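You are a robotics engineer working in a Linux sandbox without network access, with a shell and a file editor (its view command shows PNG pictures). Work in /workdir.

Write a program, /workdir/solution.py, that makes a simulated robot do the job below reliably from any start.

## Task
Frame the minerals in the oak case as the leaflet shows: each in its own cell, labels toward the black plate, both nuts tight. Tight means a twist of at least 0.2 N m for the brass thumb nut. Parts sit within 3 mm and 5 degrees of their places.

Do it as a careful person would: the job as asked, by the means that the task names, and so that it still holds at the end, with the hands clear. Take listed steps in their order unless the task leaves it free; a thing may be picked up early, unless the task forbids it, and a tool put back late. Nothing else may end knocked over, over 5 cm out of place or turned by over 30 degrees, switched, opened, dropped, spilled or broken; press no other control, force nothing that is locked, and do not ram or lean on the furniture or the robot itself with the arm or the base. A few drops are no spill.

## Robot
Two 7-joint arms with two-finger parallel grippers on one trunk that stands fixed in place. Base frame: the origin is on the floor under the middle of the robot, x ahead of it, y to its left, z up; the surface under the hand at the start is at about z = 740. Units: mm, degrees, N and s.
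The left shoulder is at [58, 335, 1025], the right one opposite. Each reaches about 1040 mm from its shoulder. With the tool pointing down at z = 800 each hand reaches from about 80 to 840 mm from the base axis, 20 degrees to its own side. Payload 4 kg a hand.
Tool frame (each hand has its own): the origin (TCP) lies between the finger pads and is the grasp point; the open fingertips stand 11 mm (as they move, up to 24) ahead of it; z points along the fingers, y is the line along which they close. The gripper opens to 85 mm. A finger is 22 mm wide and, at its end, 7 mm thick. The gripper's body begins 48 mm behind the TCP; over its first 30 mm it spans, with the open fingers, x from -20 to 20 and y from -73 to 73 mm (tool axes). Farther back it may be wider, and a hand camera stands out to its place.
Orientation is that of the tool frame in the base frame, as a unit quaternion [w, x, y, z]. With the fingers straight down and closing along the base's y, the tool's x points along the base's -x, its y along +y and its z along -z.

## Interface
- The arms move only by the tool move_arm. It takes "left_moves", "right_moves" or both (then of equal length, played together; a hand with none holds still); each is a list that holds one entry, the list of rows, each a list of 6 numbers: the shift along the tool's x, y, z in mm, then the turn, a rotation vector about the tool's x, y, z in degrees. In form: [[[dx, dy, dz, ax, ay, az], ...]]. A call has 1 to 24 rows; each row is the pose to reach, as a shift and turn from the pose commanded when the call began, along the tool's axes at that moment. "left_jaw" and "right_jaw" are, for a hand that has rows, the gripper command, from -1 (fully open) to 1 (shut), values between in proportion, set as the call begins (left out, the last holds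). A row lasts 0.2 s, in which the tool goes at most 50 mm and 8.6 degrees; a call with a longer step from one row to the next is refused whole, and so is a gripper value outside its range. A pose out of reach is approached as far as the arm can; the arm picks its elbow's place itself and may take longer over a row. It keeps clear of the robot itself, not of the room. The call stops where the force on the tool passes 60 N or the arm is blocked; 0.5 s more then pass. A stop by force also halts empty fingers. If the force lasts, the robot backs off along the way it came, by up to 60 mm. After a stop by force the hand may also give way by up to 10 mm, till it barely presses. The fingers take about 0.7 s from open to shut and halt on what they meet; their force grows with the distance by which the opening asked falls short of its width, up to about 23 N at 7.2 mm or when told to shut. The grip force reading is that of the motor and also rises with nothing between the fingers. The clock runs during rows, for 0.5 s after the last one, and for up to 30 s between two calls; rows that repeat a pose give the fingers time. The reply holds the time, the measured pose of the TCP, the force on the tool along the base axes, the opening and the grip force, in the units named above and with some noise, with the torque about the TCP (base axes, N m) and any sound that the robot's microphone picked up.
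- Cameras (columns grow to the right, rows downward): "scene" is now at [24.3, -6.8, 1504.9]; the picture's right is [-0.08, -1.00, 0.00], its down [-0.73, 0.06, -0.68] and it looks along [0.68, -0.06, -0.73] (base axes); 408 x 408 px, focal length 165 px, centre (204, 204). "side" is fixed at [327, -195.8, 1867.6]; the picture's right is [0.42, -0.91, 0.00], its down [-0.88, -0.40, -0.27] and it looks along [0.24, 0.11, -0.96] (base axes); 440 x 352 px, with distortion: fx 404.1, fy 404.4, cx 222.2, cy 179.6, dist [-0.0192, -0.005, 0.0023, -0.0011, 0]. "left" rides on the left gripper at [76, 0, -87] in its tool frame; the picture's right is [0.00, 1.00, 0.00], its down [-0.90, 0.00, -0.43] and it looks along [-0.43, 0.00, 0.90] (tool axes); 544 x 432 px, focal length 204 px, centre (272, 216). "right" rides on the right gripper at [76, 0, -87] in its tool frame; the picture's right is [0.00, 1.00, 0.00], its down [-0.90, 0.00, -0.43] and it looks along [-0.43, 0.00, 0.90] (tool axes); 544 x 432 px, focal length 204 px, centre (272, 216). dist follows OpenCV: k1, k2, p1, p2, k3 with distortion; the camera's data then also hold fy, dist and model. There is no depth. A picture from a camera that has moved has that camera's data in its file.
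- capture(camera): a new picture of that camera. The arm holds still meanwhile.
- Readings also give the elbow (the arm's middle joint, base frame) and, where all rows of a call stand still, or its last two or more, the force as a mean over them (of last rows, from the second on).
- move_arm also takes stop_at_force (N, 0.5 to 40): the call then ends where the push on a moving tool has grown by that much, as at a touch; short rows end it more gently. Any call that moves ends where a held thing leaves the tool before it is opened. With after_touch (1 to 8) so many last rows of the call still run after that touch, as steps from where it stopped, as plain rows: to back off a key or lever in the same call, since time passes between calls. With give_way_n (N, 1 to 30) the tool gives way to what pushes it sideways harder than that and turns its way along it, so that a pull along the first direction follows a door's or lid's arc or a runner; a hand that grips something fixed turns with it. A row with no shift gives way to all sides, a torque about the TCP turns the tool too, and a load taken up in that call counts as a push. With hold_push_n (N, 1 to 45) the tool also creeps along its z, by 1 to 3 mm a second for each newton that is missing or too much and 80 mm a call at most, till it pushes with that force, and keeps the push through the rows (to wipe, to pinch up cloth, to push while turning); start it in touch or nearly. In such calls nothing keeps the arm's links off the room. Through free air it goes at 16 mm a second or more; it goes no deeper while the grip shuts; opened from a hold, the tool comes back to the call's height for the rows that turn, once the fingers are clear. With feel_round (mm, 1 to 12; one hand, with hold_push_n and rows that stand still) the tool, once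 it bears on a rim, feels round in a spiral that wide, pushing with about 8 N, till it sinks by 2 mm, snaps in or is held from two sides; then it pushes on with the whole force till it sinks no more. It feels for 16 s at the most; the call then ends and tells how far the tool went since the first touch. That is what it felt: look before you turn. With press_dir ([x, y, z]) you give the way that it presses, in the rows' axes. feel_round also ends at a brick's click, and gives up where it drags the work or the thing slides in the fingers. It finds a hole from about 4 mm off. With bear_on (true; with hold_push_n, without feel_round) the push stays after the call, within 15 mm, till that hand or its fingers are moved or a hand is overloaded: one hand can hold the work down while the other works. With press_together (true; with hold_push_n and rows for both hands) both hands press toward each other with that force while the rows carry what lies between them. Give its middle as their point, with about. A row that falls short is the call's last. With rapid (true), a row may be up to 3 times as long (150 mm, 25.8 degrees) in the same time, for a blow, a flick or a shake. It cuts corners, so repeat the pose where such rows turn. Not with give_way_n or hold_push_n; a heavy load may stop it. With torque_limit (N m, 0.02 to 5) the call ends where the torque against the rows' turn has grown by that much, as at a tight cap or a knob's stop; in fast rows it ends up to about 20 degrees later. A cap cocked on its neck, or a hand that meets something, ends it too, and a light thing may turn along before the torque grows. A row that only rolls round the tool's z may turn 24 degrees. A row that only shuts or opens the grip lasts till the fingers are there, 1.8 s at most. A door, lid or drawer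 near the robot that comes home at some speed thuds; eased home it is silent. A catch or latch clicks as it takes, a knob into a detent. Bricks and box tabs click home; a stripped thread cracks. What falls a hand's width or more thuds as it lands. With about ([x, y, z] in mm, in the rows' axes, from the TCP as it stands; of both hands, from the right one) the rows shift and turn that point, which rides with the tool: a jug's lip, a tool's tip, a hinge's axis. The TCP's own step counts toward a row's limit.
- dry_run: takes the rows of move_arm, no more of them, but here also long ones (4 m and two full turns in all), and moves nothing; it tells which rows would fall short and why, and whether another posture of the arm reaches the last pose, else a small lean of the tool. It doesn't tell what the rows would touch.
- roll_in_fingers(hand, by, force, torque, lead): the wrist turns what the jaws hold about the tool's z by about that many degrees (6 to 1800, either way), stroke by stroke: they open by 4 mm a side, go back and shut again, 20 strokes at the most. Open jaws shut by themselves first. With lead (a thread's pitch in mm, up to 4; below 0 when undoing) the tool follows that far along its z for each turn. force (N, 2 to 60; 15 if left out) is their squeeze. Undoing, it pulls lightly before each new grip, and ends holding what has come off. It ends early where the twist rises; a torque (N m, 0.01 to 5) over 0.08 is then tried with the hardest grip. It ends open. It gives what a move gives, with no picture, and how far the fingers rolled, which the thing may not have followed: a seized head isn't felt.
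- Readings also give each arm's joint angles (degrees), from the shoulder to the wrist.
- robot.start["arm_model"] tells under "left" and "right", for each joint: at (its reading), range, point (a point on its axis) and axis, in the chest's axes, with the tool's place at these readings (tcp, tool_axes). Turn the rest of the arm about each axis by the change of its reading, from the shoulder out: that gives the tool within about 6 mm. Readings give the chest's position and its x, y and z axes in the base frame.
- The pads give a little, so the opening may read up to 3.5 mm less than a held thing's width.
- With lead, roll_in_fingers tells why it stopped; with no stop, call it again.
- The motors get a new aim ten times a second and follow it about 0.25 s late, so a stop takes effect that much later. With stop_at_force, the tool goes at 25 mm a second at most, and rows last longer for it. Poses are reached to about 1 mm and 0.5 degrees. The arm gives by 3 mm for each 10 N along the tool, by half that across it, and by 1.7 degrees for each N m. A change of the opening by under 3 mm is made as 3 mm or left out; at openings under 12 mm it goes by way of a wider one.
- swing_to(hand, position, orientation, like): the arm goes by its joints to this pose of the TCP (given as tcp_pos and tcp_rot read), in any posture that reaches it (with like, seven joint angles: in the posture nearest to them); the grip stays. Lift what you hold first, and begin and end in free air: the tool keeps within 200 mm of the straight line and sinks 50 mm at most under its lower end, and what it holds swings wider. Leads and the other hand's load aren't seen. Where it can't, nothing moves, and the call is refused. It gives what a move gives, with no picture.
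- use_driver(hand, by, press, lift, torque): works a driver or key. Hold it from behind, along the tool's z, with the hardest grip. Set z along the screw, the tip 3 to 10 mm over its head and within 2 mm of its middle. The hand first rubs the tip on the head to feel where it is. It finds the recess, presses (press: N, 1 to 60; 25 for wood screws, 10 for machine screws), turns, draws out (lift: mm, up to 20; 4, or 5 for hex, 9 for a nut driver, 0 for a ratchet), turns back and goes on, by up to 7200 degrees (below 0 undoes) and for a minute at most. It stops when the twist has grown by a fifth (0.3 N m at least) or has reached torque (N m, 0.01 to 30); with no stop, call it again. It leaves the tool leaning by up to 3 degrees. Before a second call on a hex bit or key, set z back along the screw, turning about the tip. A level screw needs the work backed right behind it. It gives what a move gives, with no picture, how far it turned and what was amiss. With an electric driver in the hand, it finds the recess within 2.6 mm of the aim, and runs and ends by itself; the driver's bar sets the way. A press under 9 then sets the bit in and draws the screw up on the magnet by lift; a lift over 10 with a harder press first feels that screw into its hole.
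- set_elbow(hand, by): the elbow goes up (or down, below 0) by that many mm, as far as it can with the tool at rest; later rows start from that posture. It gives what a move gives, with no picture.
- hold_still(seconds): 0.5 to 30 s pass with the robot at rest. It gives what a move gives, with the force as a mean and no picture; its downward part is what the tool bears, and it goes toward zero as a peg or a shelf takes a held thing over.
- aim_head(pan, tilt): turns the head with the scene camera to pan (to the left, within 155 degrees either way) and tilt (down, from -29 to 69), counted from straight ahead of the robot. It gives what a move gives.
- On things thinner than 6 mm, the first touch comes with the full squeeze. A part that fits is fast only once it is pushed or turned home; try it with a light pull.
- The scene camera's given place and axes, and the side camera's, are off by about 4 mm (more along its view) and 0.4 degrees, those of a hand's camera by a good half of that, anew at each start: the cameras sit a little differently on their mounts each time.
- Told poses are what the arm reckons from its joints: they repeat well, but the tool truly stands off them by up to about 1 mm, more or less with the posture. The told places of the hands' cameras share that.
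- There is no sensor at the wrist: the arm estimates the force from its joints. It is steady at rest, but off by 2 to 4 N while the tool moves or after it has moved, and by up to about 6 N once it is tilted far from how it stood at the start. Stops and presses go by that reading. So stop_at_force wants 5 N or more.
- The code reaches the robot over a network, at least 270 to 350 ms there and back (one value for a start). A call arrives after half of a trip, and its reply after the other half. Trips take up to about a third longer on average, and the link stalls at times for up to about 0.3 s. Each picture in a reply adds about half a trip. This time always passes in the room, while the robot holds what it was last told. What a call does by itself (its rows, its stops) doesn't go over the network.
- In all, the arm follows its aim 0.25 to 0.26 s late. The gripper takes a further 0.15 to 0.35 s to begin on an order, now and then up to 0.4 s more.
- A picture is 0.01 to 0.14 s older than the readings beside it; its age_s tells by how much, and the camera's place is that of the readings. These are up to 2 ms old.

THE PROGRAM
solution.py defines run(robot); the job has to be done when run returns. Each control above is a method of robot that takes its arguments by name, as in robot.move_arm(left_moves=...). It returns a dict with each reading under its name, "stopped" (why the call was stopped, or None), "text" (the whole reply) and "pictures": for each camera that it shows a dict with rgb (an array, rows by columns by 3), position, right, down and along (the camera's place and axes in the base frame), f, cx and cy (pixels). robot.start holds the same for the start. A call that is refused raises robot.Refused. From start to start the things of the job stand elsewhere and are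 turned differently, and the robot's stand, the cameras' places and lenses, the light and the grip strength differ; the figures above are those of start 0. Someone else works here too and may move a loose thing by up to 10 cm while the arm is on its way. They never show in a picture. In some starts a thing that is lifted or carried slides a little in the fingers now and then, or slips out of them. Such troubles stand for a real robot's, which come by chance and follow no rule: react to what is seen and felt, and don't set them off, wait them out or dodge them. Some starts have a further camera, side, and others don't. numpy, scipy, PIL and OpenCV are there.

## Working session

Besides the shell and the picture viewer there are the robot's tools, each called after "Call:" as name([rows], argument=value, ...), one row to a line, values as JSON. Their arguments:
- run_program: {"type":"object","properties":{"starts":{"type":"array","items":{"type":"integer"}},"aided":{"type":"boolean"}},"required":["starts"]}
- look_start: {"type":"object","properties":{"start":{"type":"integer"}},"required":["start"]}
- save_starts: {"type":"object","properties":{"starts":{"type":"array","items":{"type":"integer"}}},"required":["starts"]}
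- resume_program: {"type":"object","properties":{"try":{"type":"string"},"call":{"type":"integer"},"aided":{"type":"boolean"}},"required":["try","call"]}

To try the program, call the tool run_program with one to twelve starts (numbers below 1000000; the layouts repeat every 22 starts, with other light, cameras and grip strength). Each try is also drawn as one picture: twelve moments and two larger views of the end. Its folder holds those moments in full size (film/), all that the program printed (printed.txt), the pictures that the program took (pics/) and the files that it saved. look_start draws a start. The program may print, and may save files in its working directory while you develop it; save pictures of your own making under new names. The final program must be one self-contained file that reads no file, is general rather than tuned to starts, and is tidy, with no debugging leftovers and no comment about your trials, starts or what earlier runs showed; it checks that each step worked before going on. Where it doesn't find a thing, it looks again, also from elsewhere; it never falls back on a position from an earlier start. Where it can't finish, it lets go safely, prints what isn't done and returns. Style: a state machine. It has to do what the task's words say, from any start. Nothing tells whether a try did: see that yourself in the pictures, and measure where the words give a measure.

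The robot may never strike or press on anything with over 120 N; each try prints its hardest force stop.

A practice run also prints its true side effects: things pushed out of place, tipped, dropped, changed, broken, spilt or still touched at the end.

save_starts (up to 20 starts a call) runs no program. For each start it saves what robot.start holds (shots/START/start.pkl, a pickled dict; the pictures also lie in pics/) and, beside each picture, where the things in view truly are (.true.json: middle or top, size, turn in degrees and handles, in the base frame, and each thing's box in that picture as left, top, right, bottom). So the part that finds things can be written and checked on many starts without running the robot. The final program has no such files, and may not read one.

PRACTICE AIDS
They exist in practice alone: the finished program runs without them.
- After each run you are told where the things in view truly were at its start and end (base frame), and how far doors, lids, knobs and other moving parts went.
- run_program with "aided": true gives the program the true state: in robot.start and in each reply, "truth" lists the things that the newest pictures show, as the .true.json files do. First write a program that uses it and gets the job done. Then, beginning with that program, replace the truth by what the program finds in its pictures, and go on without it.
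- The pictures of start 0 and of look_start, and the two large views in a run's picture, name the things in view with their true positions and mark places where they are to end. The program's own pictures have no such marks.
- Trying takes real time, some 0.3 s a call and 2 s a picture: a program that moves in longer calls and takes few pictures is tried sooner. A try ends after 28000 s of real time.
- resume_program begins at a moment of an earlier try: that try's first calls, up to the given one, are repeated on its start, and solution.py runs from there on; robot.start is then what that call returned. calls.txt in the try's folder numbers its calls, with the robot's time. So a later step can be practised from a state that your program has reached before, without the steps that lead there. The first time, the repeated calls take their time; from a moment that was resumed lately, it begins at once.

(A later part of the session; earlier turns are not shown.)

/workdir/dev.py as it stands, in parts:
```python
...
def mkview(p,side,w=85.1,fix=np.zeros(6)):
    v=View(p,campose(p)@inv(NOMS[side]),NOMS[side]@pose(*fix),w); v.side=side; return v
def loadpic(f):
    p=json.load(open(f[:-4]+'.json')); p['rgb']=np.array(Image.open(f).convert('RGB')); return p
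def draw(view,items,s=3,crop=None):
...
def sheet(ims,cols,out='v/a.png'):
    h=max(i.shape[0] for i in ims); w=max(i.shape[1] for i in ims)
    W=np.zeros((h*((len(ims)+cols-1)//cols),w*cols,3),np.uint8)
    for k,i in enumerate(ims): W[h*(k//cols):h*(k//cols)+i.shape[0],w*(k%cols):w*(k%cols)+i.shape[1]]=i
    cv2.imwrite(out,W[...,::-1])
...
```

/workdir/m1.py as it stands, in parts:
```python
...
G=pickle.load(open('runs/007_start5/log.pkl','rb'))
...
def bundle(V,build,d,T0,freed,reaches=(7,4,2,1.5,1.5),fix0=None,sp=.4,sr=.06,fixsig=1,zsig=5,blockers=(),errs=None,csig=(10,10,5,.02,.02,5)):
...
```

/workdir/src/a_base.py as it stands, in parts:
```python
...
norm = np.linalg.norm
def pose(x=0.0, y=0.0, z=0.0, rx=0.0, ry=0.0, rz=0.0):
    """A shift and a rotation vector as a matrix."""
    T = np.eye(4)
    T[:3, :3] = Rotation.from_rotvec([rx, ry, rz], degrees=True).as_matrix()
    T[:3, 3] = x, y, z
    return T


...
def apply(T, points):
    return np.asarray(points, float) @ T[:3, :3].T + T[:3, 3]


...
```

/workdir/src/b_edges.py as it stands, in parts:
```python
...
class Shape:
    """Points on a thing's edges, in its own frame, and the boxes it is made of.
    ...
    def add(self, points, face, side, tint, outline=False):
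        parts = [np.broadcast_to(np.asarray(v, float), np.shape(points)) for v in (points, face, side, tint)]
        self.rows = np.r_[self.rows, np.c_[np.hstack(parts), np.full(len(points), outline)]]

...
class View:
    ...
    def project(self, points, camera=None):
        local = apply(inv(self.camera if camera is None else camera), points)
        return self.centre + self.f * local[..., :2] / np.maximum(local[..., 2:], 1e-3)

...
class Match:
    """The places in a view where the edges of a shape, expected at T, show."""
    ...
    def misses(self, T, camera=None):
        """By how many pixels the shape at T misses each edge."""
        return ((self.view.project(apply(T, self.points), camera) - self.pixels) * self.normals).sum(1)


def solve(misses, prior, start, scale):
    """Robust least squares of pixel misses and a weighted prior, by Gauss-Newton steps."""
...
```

View /workdir/v/a.png

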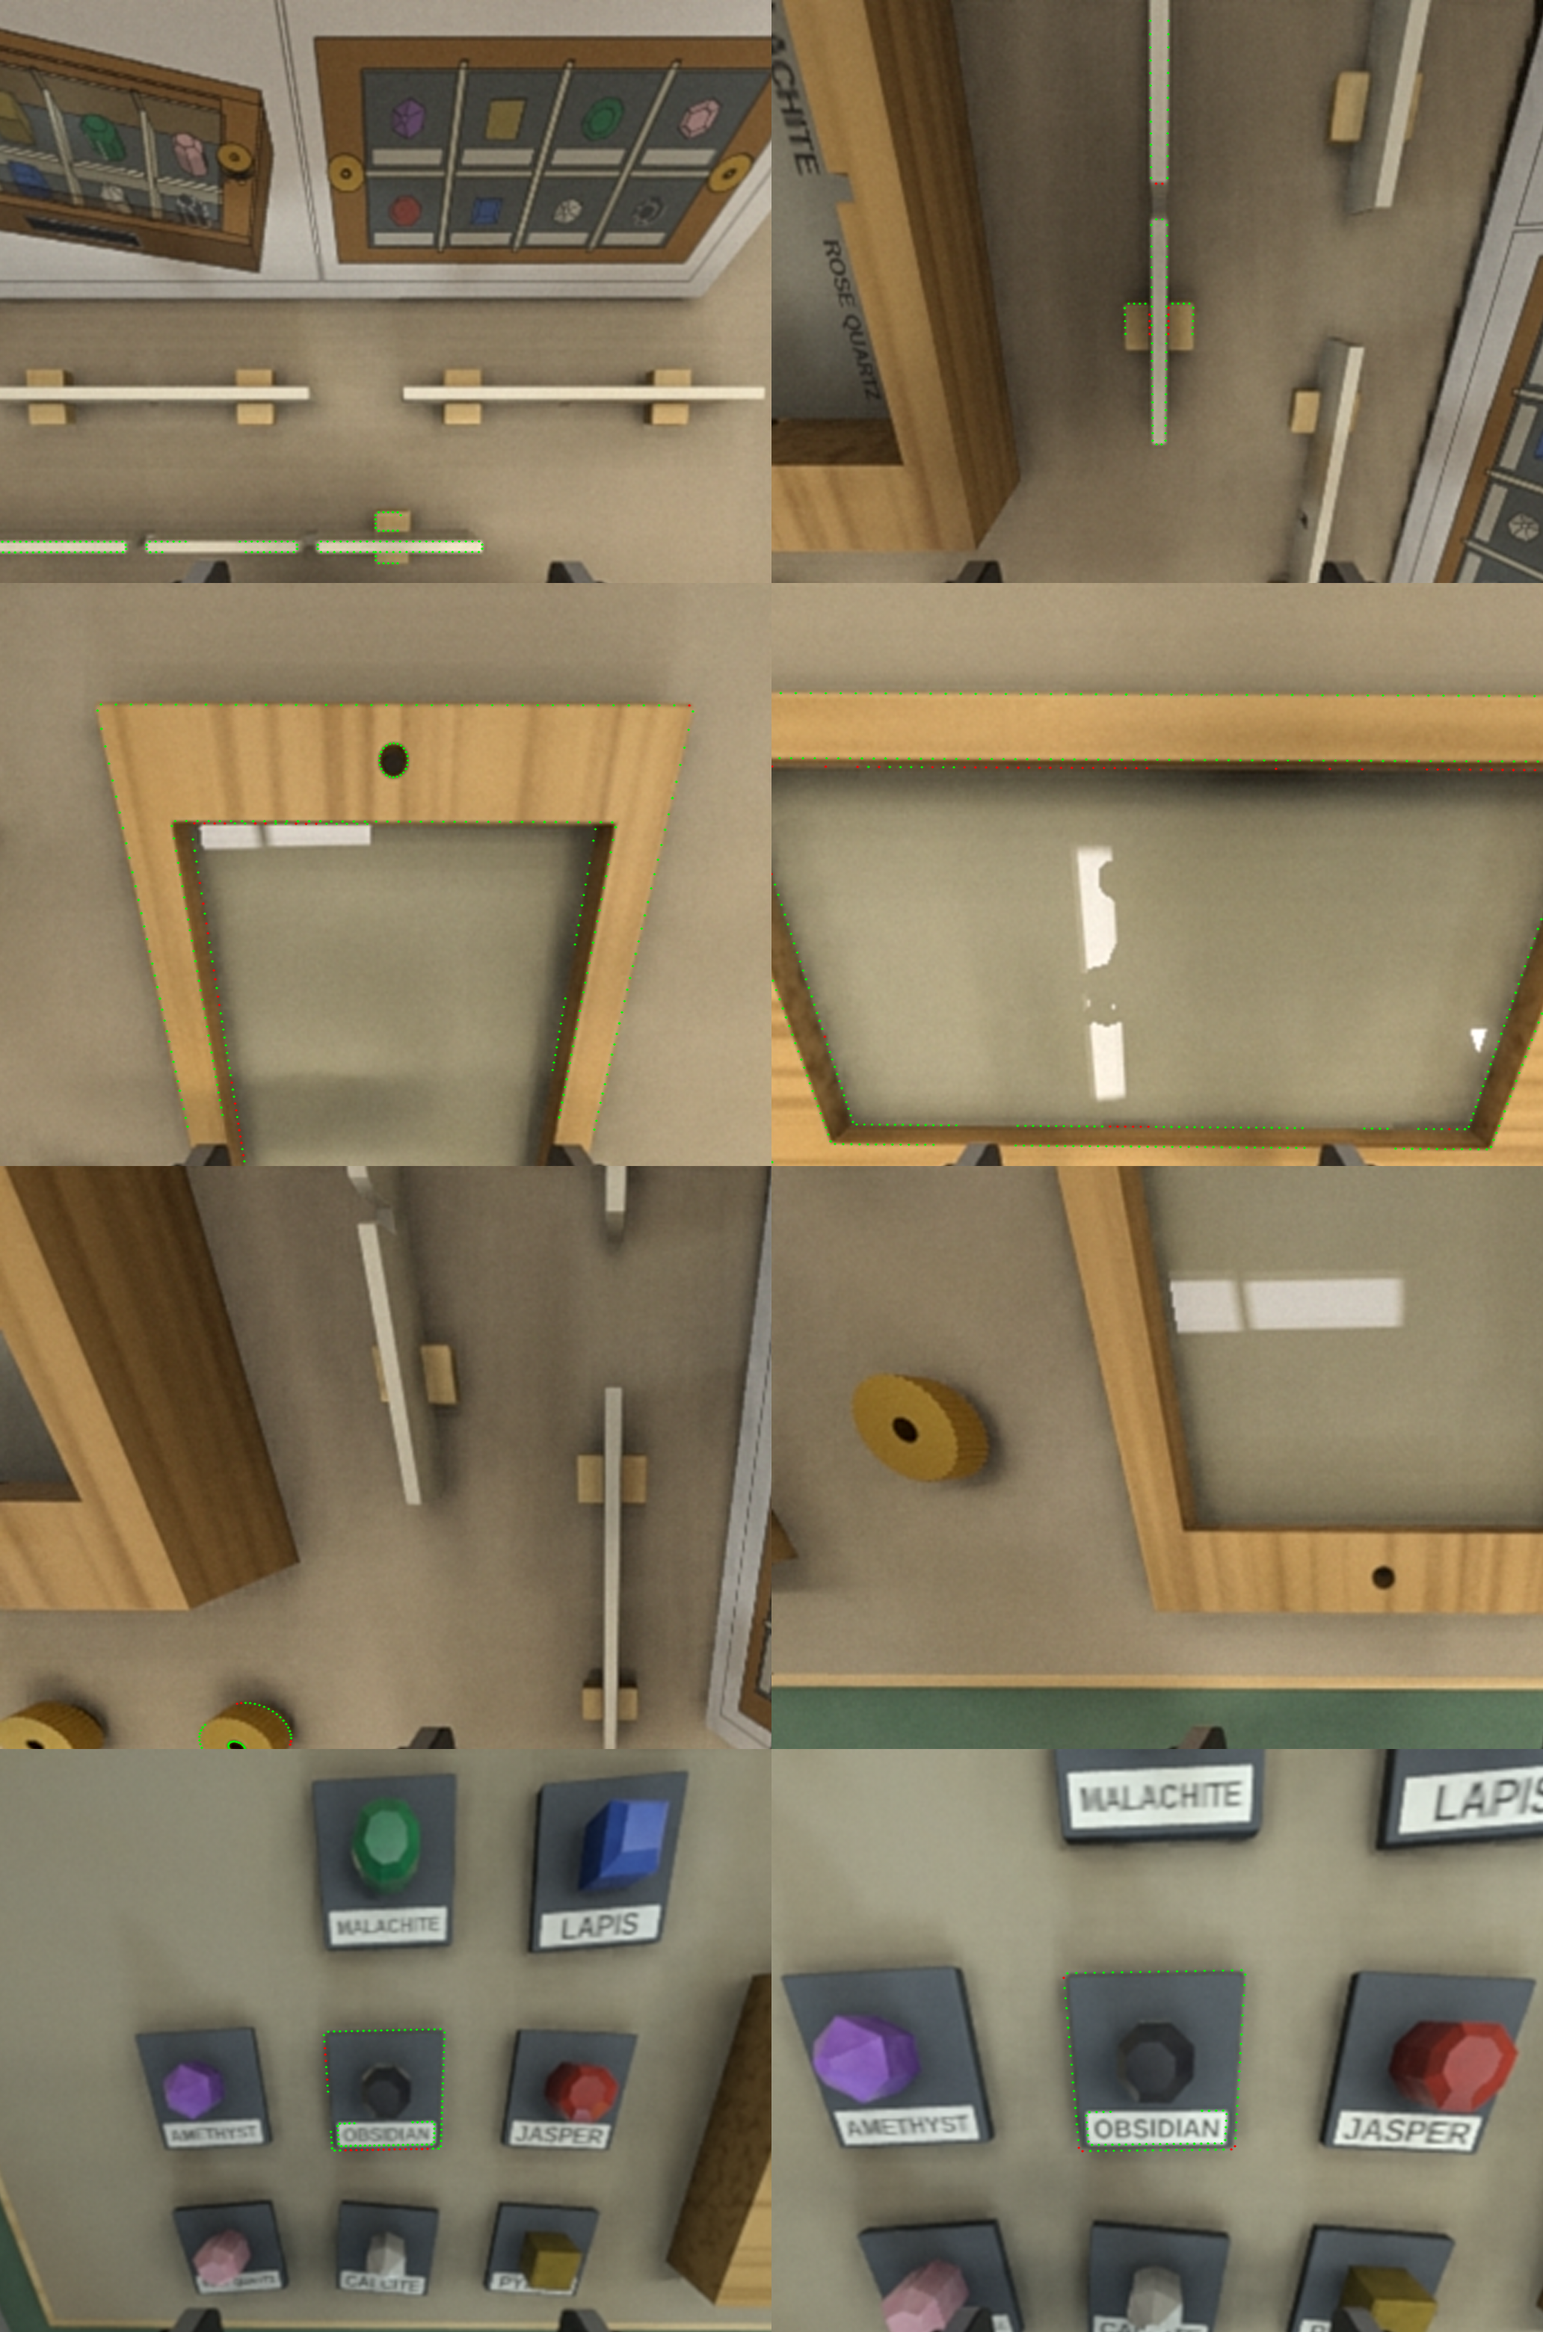

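```bash
cd /workdir; cat > m4.py <<'E'
from m1 import *
T,fix=pickle.load(open('cal5.pkl','rb')); C=T@pose(z=-.7)
def ortho(v,P,xr,yr,res):
    xs=np.arange(*xr,res); ys=np.arange(*yr,res)
    g=np.stack(np.meshgrid(xs,ys),-1); pts=np.concatenate([g,0*g[...,:1]],-1)
    return cv2.remap(v.rgb,v.project(apply(P,pts)).astype(np.float32),None,cv2.INTER_CUBIC).clip(0,255).astype(np.uint8)
def V5(i): return mkview(G[i]['pic'],G[i]['side'],fix=fix[6*(G[i]['side']=='right'):][:6])
# faces of dividers: plane x=const; u=-y, v=-z
def face(x,y): 
    P=np.eye(4); P[:3,:3]=np.c_[-Y,-Z,X]; P[:3,3]=(x,y,0); return C@P
ims=[ortho(V5(i),face(x,y),(-135,135),(-28,6),.15) for i,x,y in((10,123,0),(37,123,0),(10,178,0),(24,178,-160),(25,178,-160))]
# start 0
G0=[('runs/004_start0/pics/%s.png'%n) for n in('004_right','017_right','019_right','022_right','024_right','027_right')]+['runs/005_start0/pics/%s.png'%n for n in('005_right','007_right','009_right','012_right','018_right','029_right','033_right','044_right','054_right','104_left','078_left','091_left','094_left','096_left','074_left')]
G0=[g for g in G0 if '004_right' not in g]
V=[mkview(loadpic(f),f.split('_')[-1][:-4]) for f in G0]
dd,T0,fix0,e,M=bundle(V,case,[74,148,60,122,46,2.5,4,4,62,6],pose(563,-104,749,0,0,1),[],reaches=(8,5,3,1.5))
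pickle.dump((T0,fix0),open('cal0.pkl','wb'))
C=T0
def V0(n):
    s=n.split('_')[-1]; return mkview(loadpic('runs/'+n+'.png'),s,fix=fix0[6*(s=='right'):][:6])
ims+=[ortho(V0(n),face(x,y),(-135,135),(-28,6),.15) for n,x,y in(('004_start0/pics/004_right',178,0),('005_start0/pics/078_left',123,0),('005_start0/pics/078_left',178,160),('004_start0/pics/040_left',123,0))]
sheet(ims,1)
E
time python3 m4.py
```

```text
dims [ 74.  148.   60.  122.   46.    2.5   4.    4.   62.    6. ] pose [ 563.91 -104.48  748.77    0.01   -0.01    0.8 ] mad 0.09 in 6018 6527
fix [-0.43 -1.58  1.63  0.02 -0.01 -0.05 -0.9  -0.4  -1.26  0.09  0.17  0.01]
real	0m4.651s
user	0m6.284s
sys	0m0.360s
```

View /workdir/v/a.png

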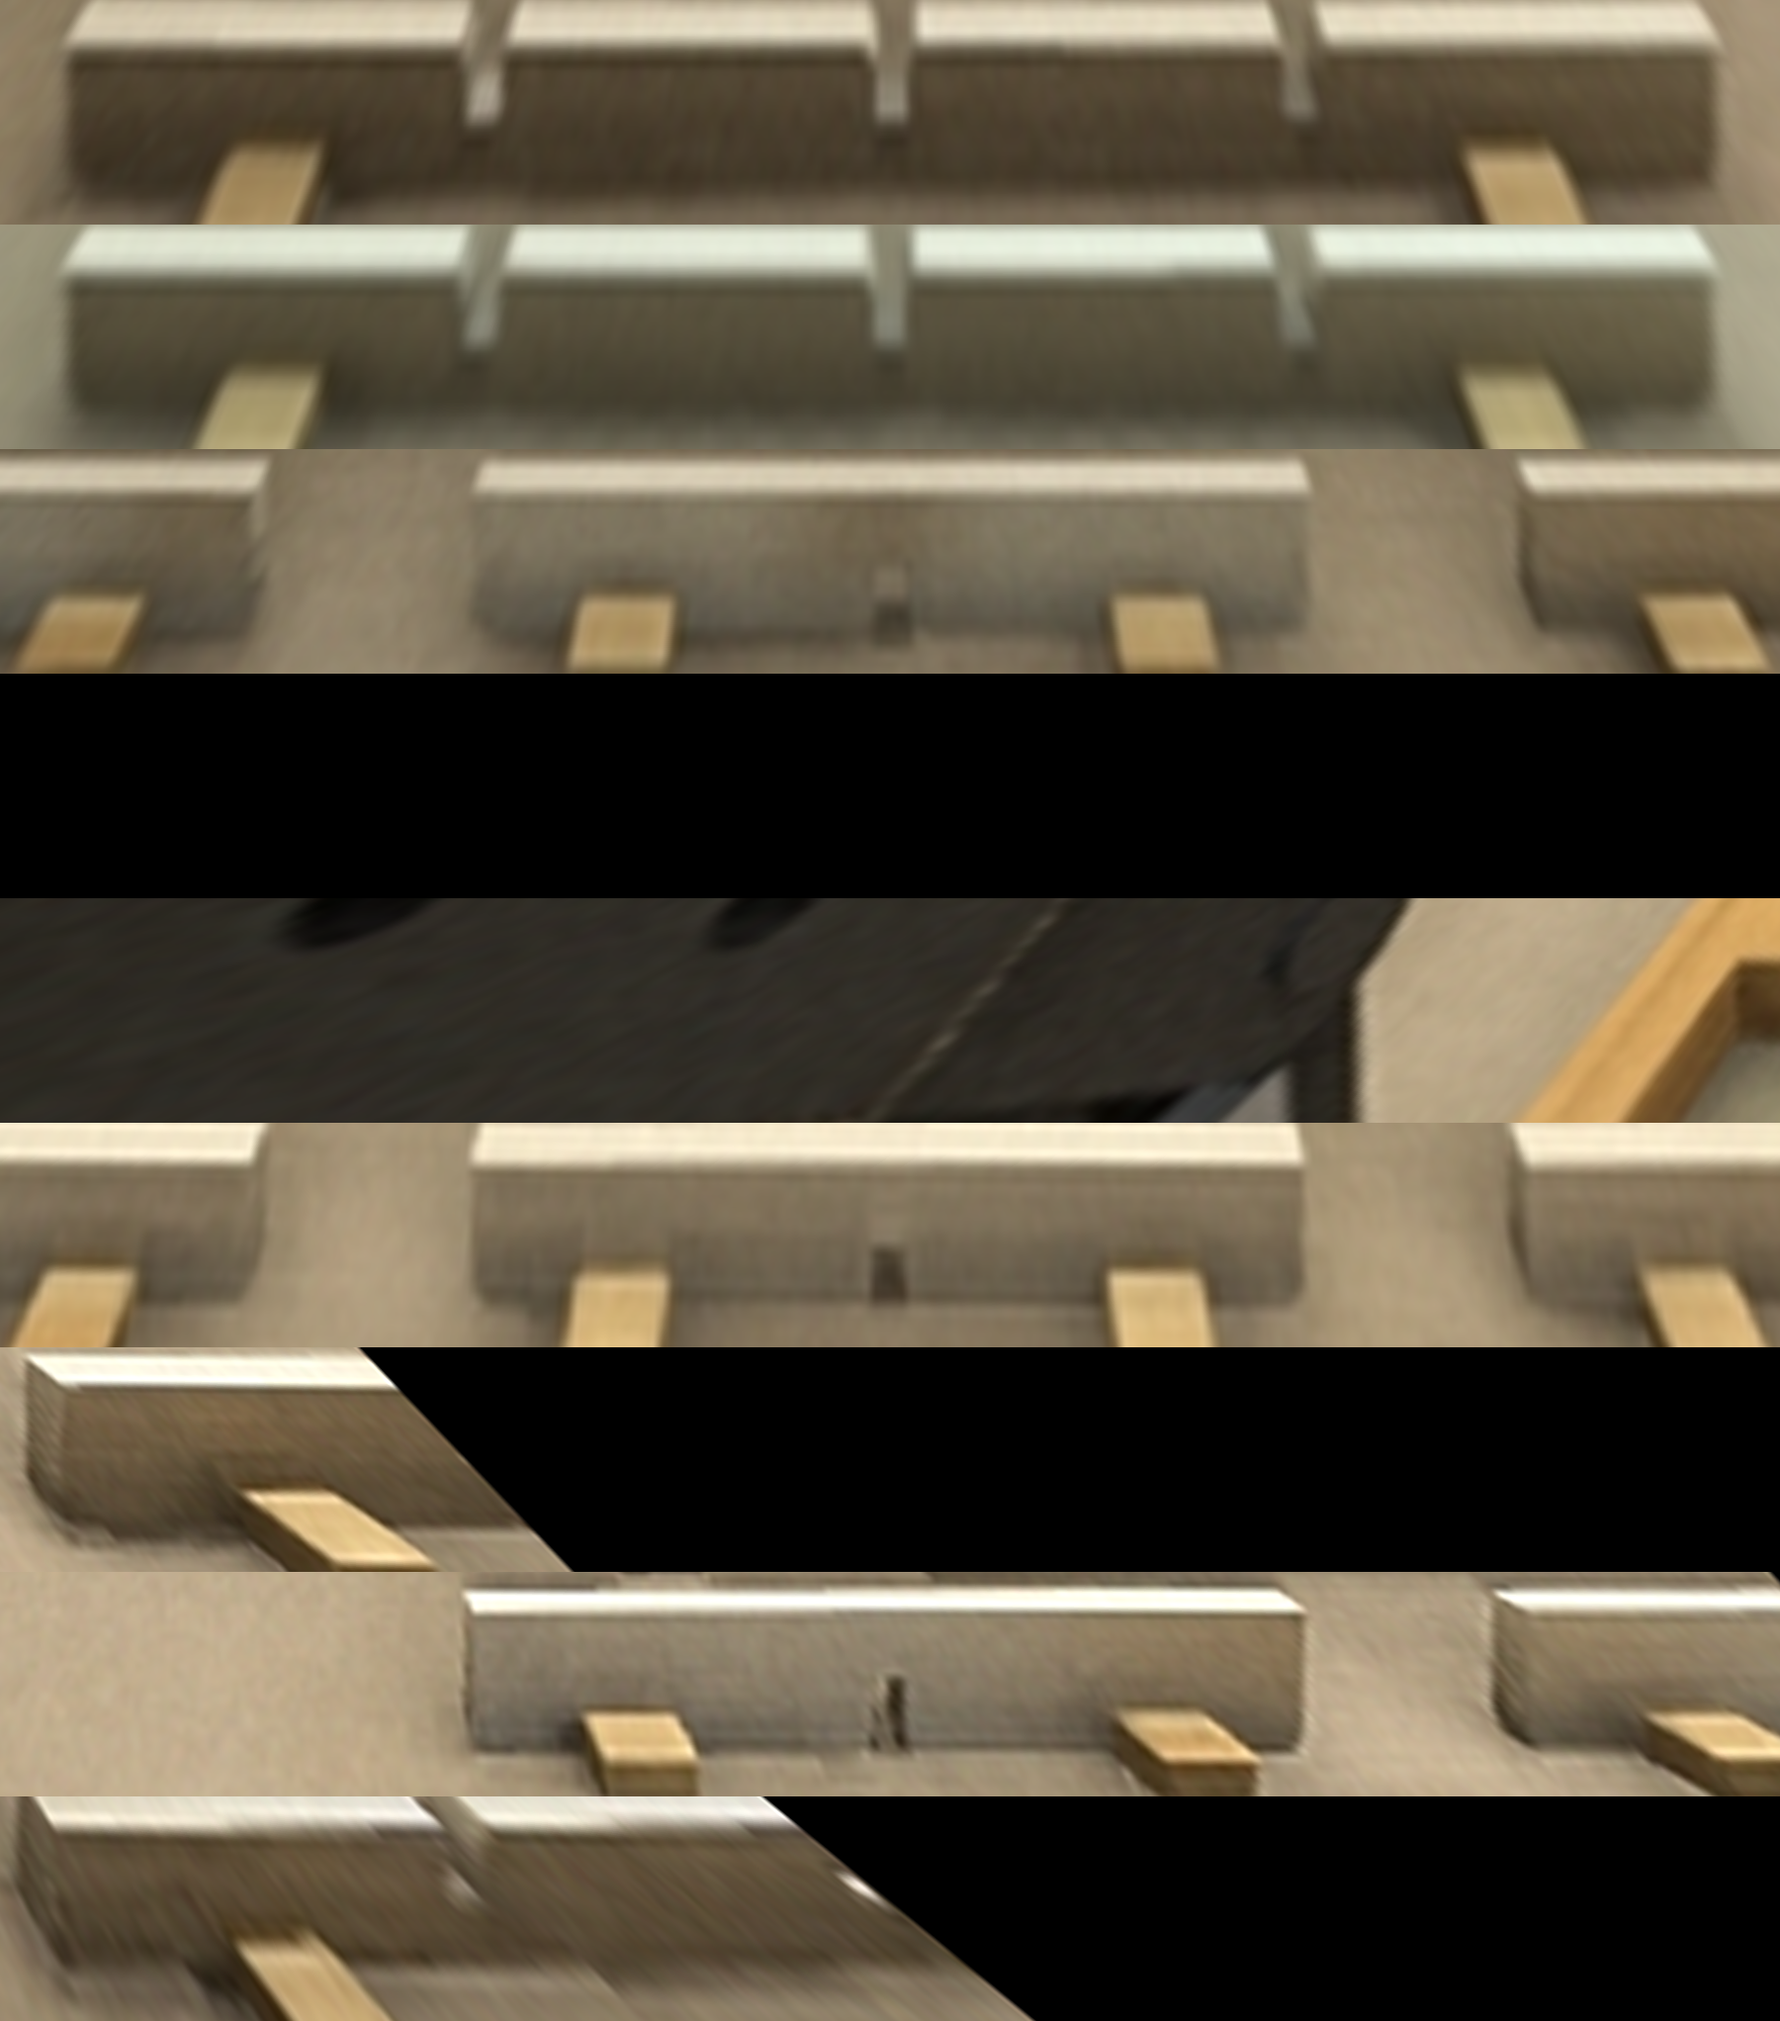

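```bash
cd /workdir; cat > m5.py <<'E'
from m1 import *
from m3h import *
T5,fix5=pickle.load(open('cal5.pkl','rb'));T0,fix0=pickle.load(open('cal0.pkl','rb'))
sets=[[mkview(G[i]['pic'],'right',fix=fix5[6:]) for i in (3,6,20,21)],[mkview(G[i]['pic'],'left',fix=fix5[:6]) for i in (30,33,34,42)],
 [mkview(loadpic('runs/005_start0/pics/%s_right.png'%n),'right',fix=fix0[6:]) for n in ('036','025','047','054')],[mkview(loadpic('runs/005_start0/pics/%s_left.png'%n),'left',fix=fix0[:6]) for n in ('074','084','096','098')]]
def fingers(d):
    px,gy,tip,th,dy,dx,bz,by=d; s=Shape(); o=np.array([dx,dy,0])
    for g in (1,-1):
        ln(s,o+(px,g*gy,tip),o+(px,g*(gy+th),tip),X,Z,DARK,5,True)
        ln(s,o+(-px,g*gy,tip),o+(px,g*gy,tip),-g*Y,Z,DARK,12,True)
        ln(s,o+(-px,g*gy,tip-36),o+(-px,g*gy,tip),-g*Y,-X,DARK,16,True)
        ln(s,o+(px,g*(gy+th),tip-5),o+(px,g*(gy+th),tip),X,g*Y,DARK,4,True)
    return s
ims=[]
for V in sets:
    x=np.array([11,42.6,11,6.5,0,0,0,0.]); fr=[1,2,3,4,5]
    for reach in (5,3,1.5):
        M=[Match(v,fingers(x),v.tool,reach,gripper=False) for v in V]
        def mis(u):
            y=x.copy(); y[fr]=u; P=fingers(y).rows[:,:3]; o=[]
            for m in M: m.points=P[m.index]; o.append(m.misses(m.view.tool))
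            return np.concatenate(o)
        x[fr]=solve(mis,lambda u:(u-x[fr])/5,x[fr],.4*reach)
    r=mis(x[fr]); print(x,np.median(abs(r)),len(r))
    ims.append(draw(V[0],[(M[0],V[0].tool)],6,(140,240,300,380)))
sheet(ims,2)
E
cat > m3h.py <<'E'
from dev import *
def ln(s,a,b,f,sd,t,n,o=False):
    a,b=np.array(a,float),np.array(b,float); L=norm(b-a); k=np.linspace(1.2/L,1-1.2/L,n)[:,None]; s.add(a+k*(b-a),f,sd,t,o)
def rect(s,x0,y0,x1,y1,z,t,nx,ny,hole=False,face=Z,o=False):
    g=-1 if hole else 1
    ln(s,(x0,y0,z),(x1,y0,z),face,-g*Y,t,nx,o);ln(s,(x0,y1,z),(x1,y1,z),face,g*Y,t,nx,o)
    ln(s,(x0,y0,z),(x0,y1,z),face,-g*X,t,ny,o);ln(s,(x1,y0,z),(x1,y1,z),face,g*X,t,ny,o)
def ortho(v,P,xr,yr,res):
    xs=np.arange(*xr,res); ys=np.arange(*yr,res)
    g=np.stack(np.meshgrid(xs,ys),-1); pts=np.concatenate([g,0*g[...,:1]],-1)
    return cv2.remap(v.rgb,v.project(apply(P,pts)).astype(np.float32),None,cv2.INTER_CUBIC).clip(0,255).astype(np.uint8)
E
time python3 m5.py
```

```text
[11.   38.97  2.07  5.13  0.05  7.83  0.    0.  ] 0.06636819773933177 233
[11.   41.12  7.65  5.02 -0.23  3.23  0.    0.  ] 0.08462340697504721 239
[ 11.    47.99  23.73   9.36  -0.15 -10.55   0.     0.  ] 0.06700803581237104 288
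[ 11.    48.35  23.7    9.48  -0.11 -12.23   0.     0.  ] 0.06880412747339996 281
real	0m1.689s
user	0m1.459s
sys	0m0.516s
```

View /workdir/v/a.png

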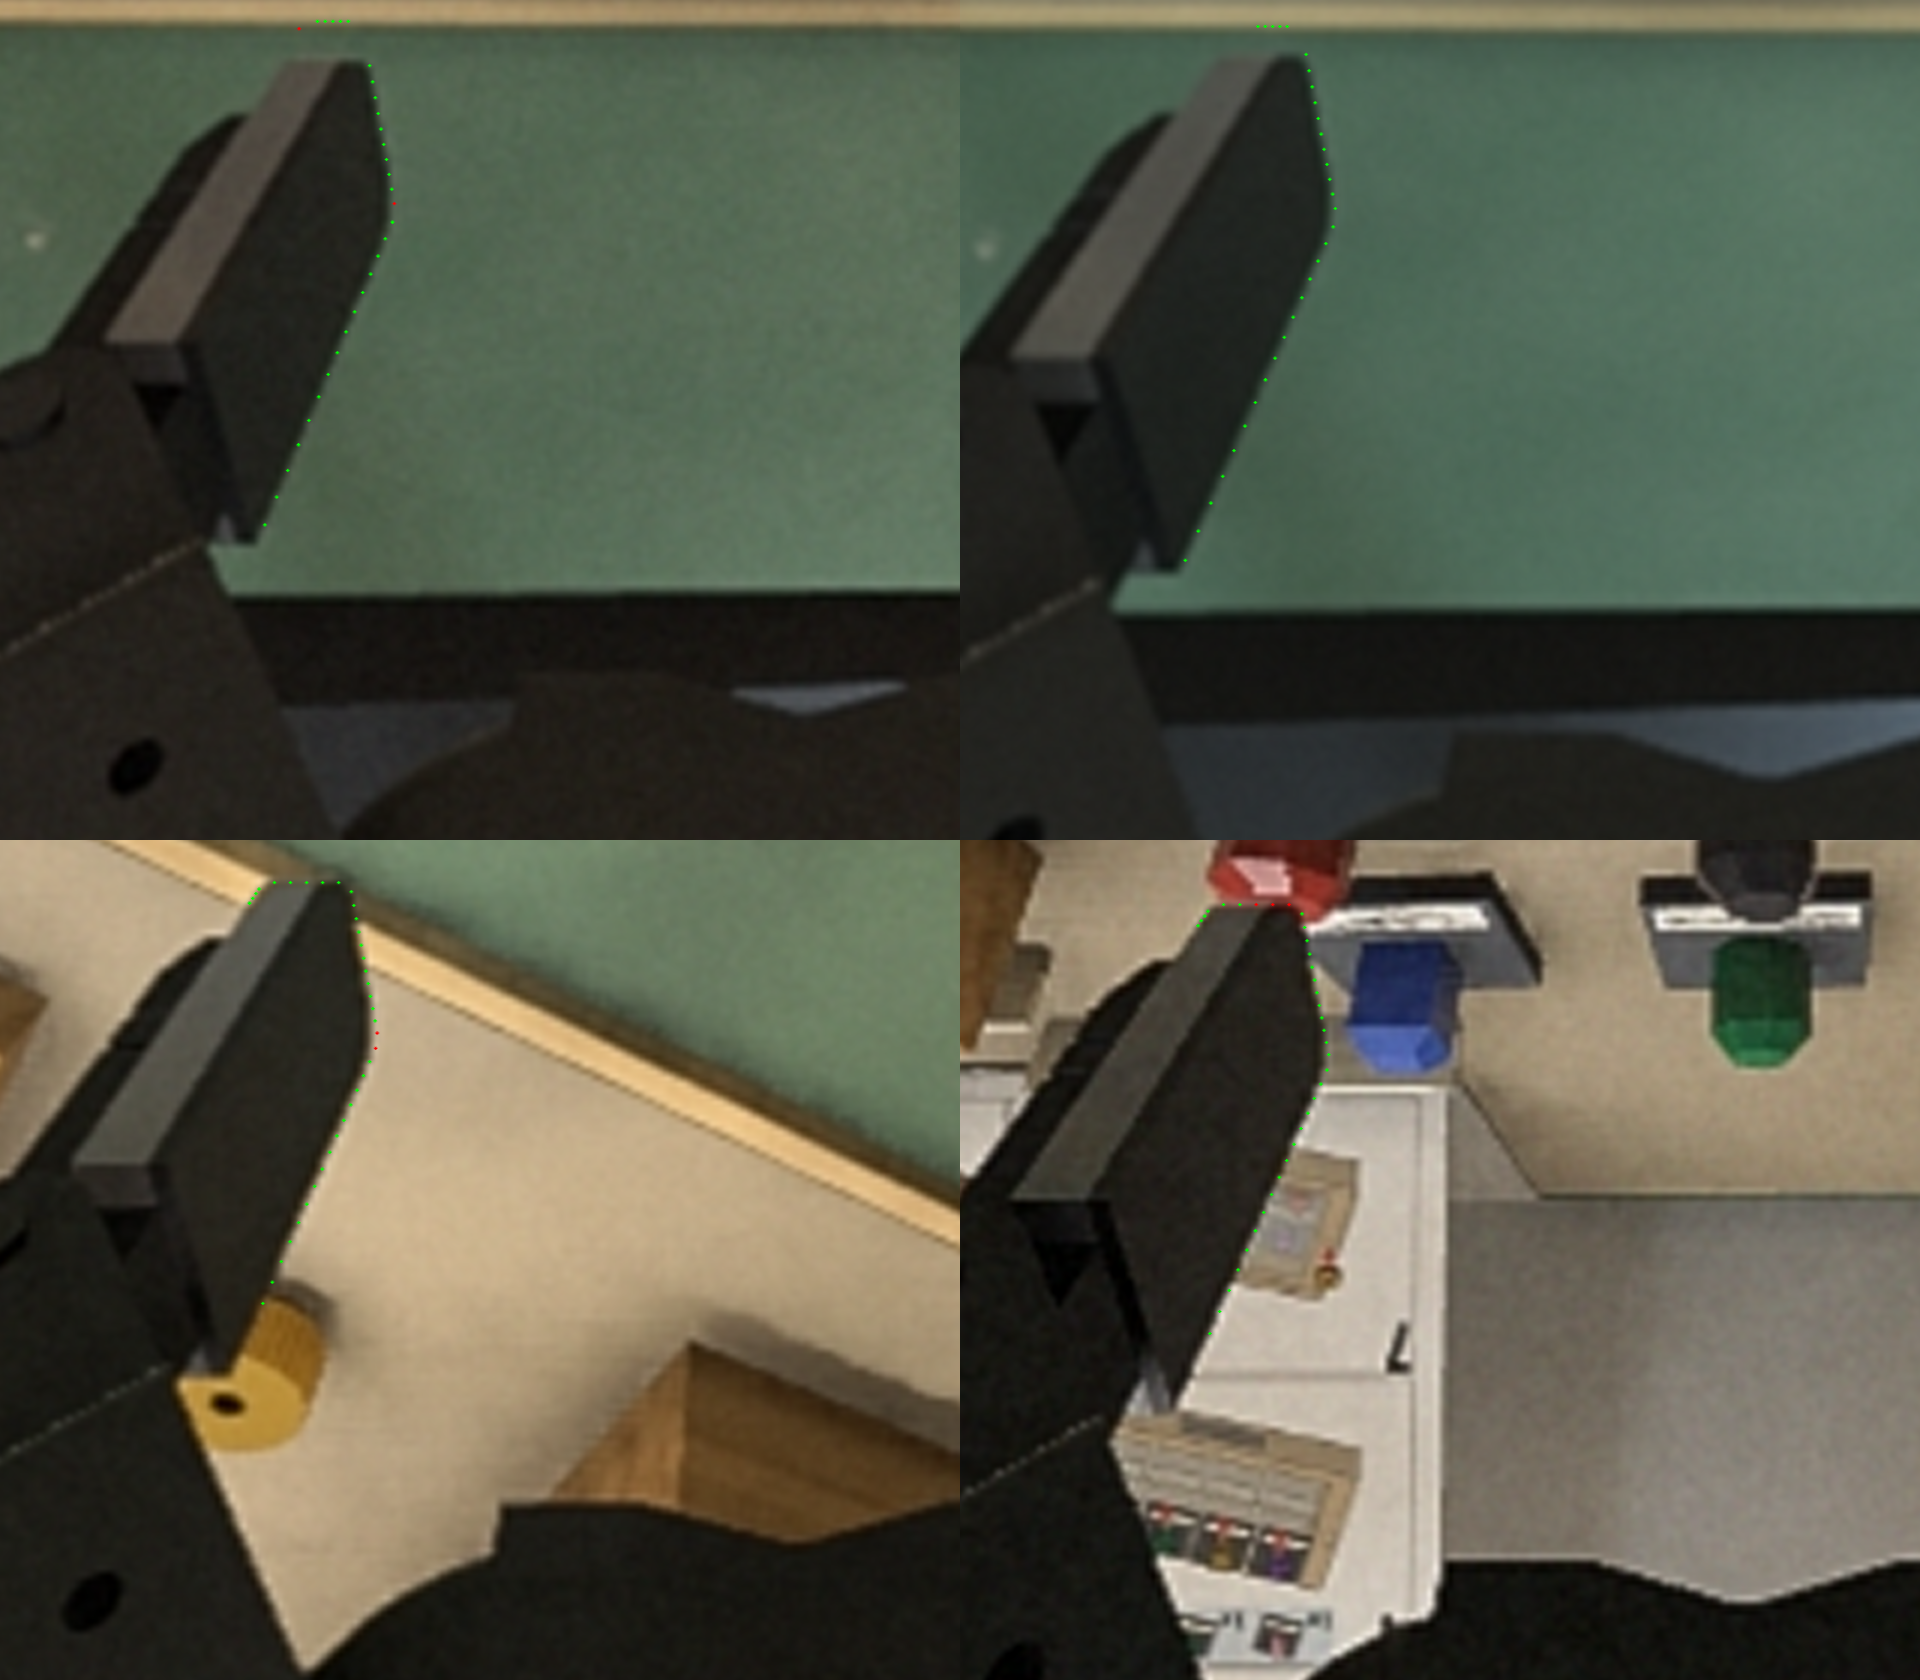

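```bash
cd /workdir; python3 - <<'E'
s=open('m5.py').read()
s=s.replace("fr=[1,2,3,4,5]","fr=[2,4,5]").replace("x=np.array([11,42.6,11,6.5,0,0,0,0.])","x=np.array([11,42.6,11,6.5,0,0,0,0.])")
s=s.replace("""        ln(s,o+(px,g*gy,tip),o+(px,g*(gy+th),tip),X,Z,DARK,5,True)
""","").replace("""        ln(s,o+(px,g*(gy+th),tip-5),o+(px,g*(gy+th),tip),X,g*Y,DARK,4,True)
""","").replace("o+(-px,g*gy,tip),o+(px,g*gy,tip)","o+(-px+3,g*gy,tip),o+(px-2,g*gy,tip)").replace("o+(-px,g*gy,tip-36),o+(-px,g*gy,tip)","o+(-px,g*gy,tip-35),o+(-px,g*gy,tip-3)")
s=s.replace("[mkview(G[i]['pic'],'right',fix=fix5[6:]) for i in (3,6,20,21)],[mkview(G[i]['pic'],'left',fix=fix5[:6]) for i in (30,33,34,42)]","[mkview(G[i]['pic'],'right',fix=fix5[6:]) for i in (3,6,19,21,23,24)],[mkview(G[i]['pic'],'left',fix=fix5[:6]) for i in (30,33,34,42,32,35)]")
open('m5.py','w').write(s)
E
python3 m5.py
```

```text
[11.   42.6  10.69  6.5   0.11  0.11  0.    0.  ] 0.053028802352767045 334
[11.   42.6  11.    6.5  -0.21  0.24  0.    0.  ] 0.058087212507058915 332
[11.   42.6  11.24  6.5  -0.2   0.36  0.    0.  ] 0.061741498600757824 224
[11.   42.6  10.71  6.5  -0.07 -0.45  0.    0.  ] 0.05984679749777482 218
```

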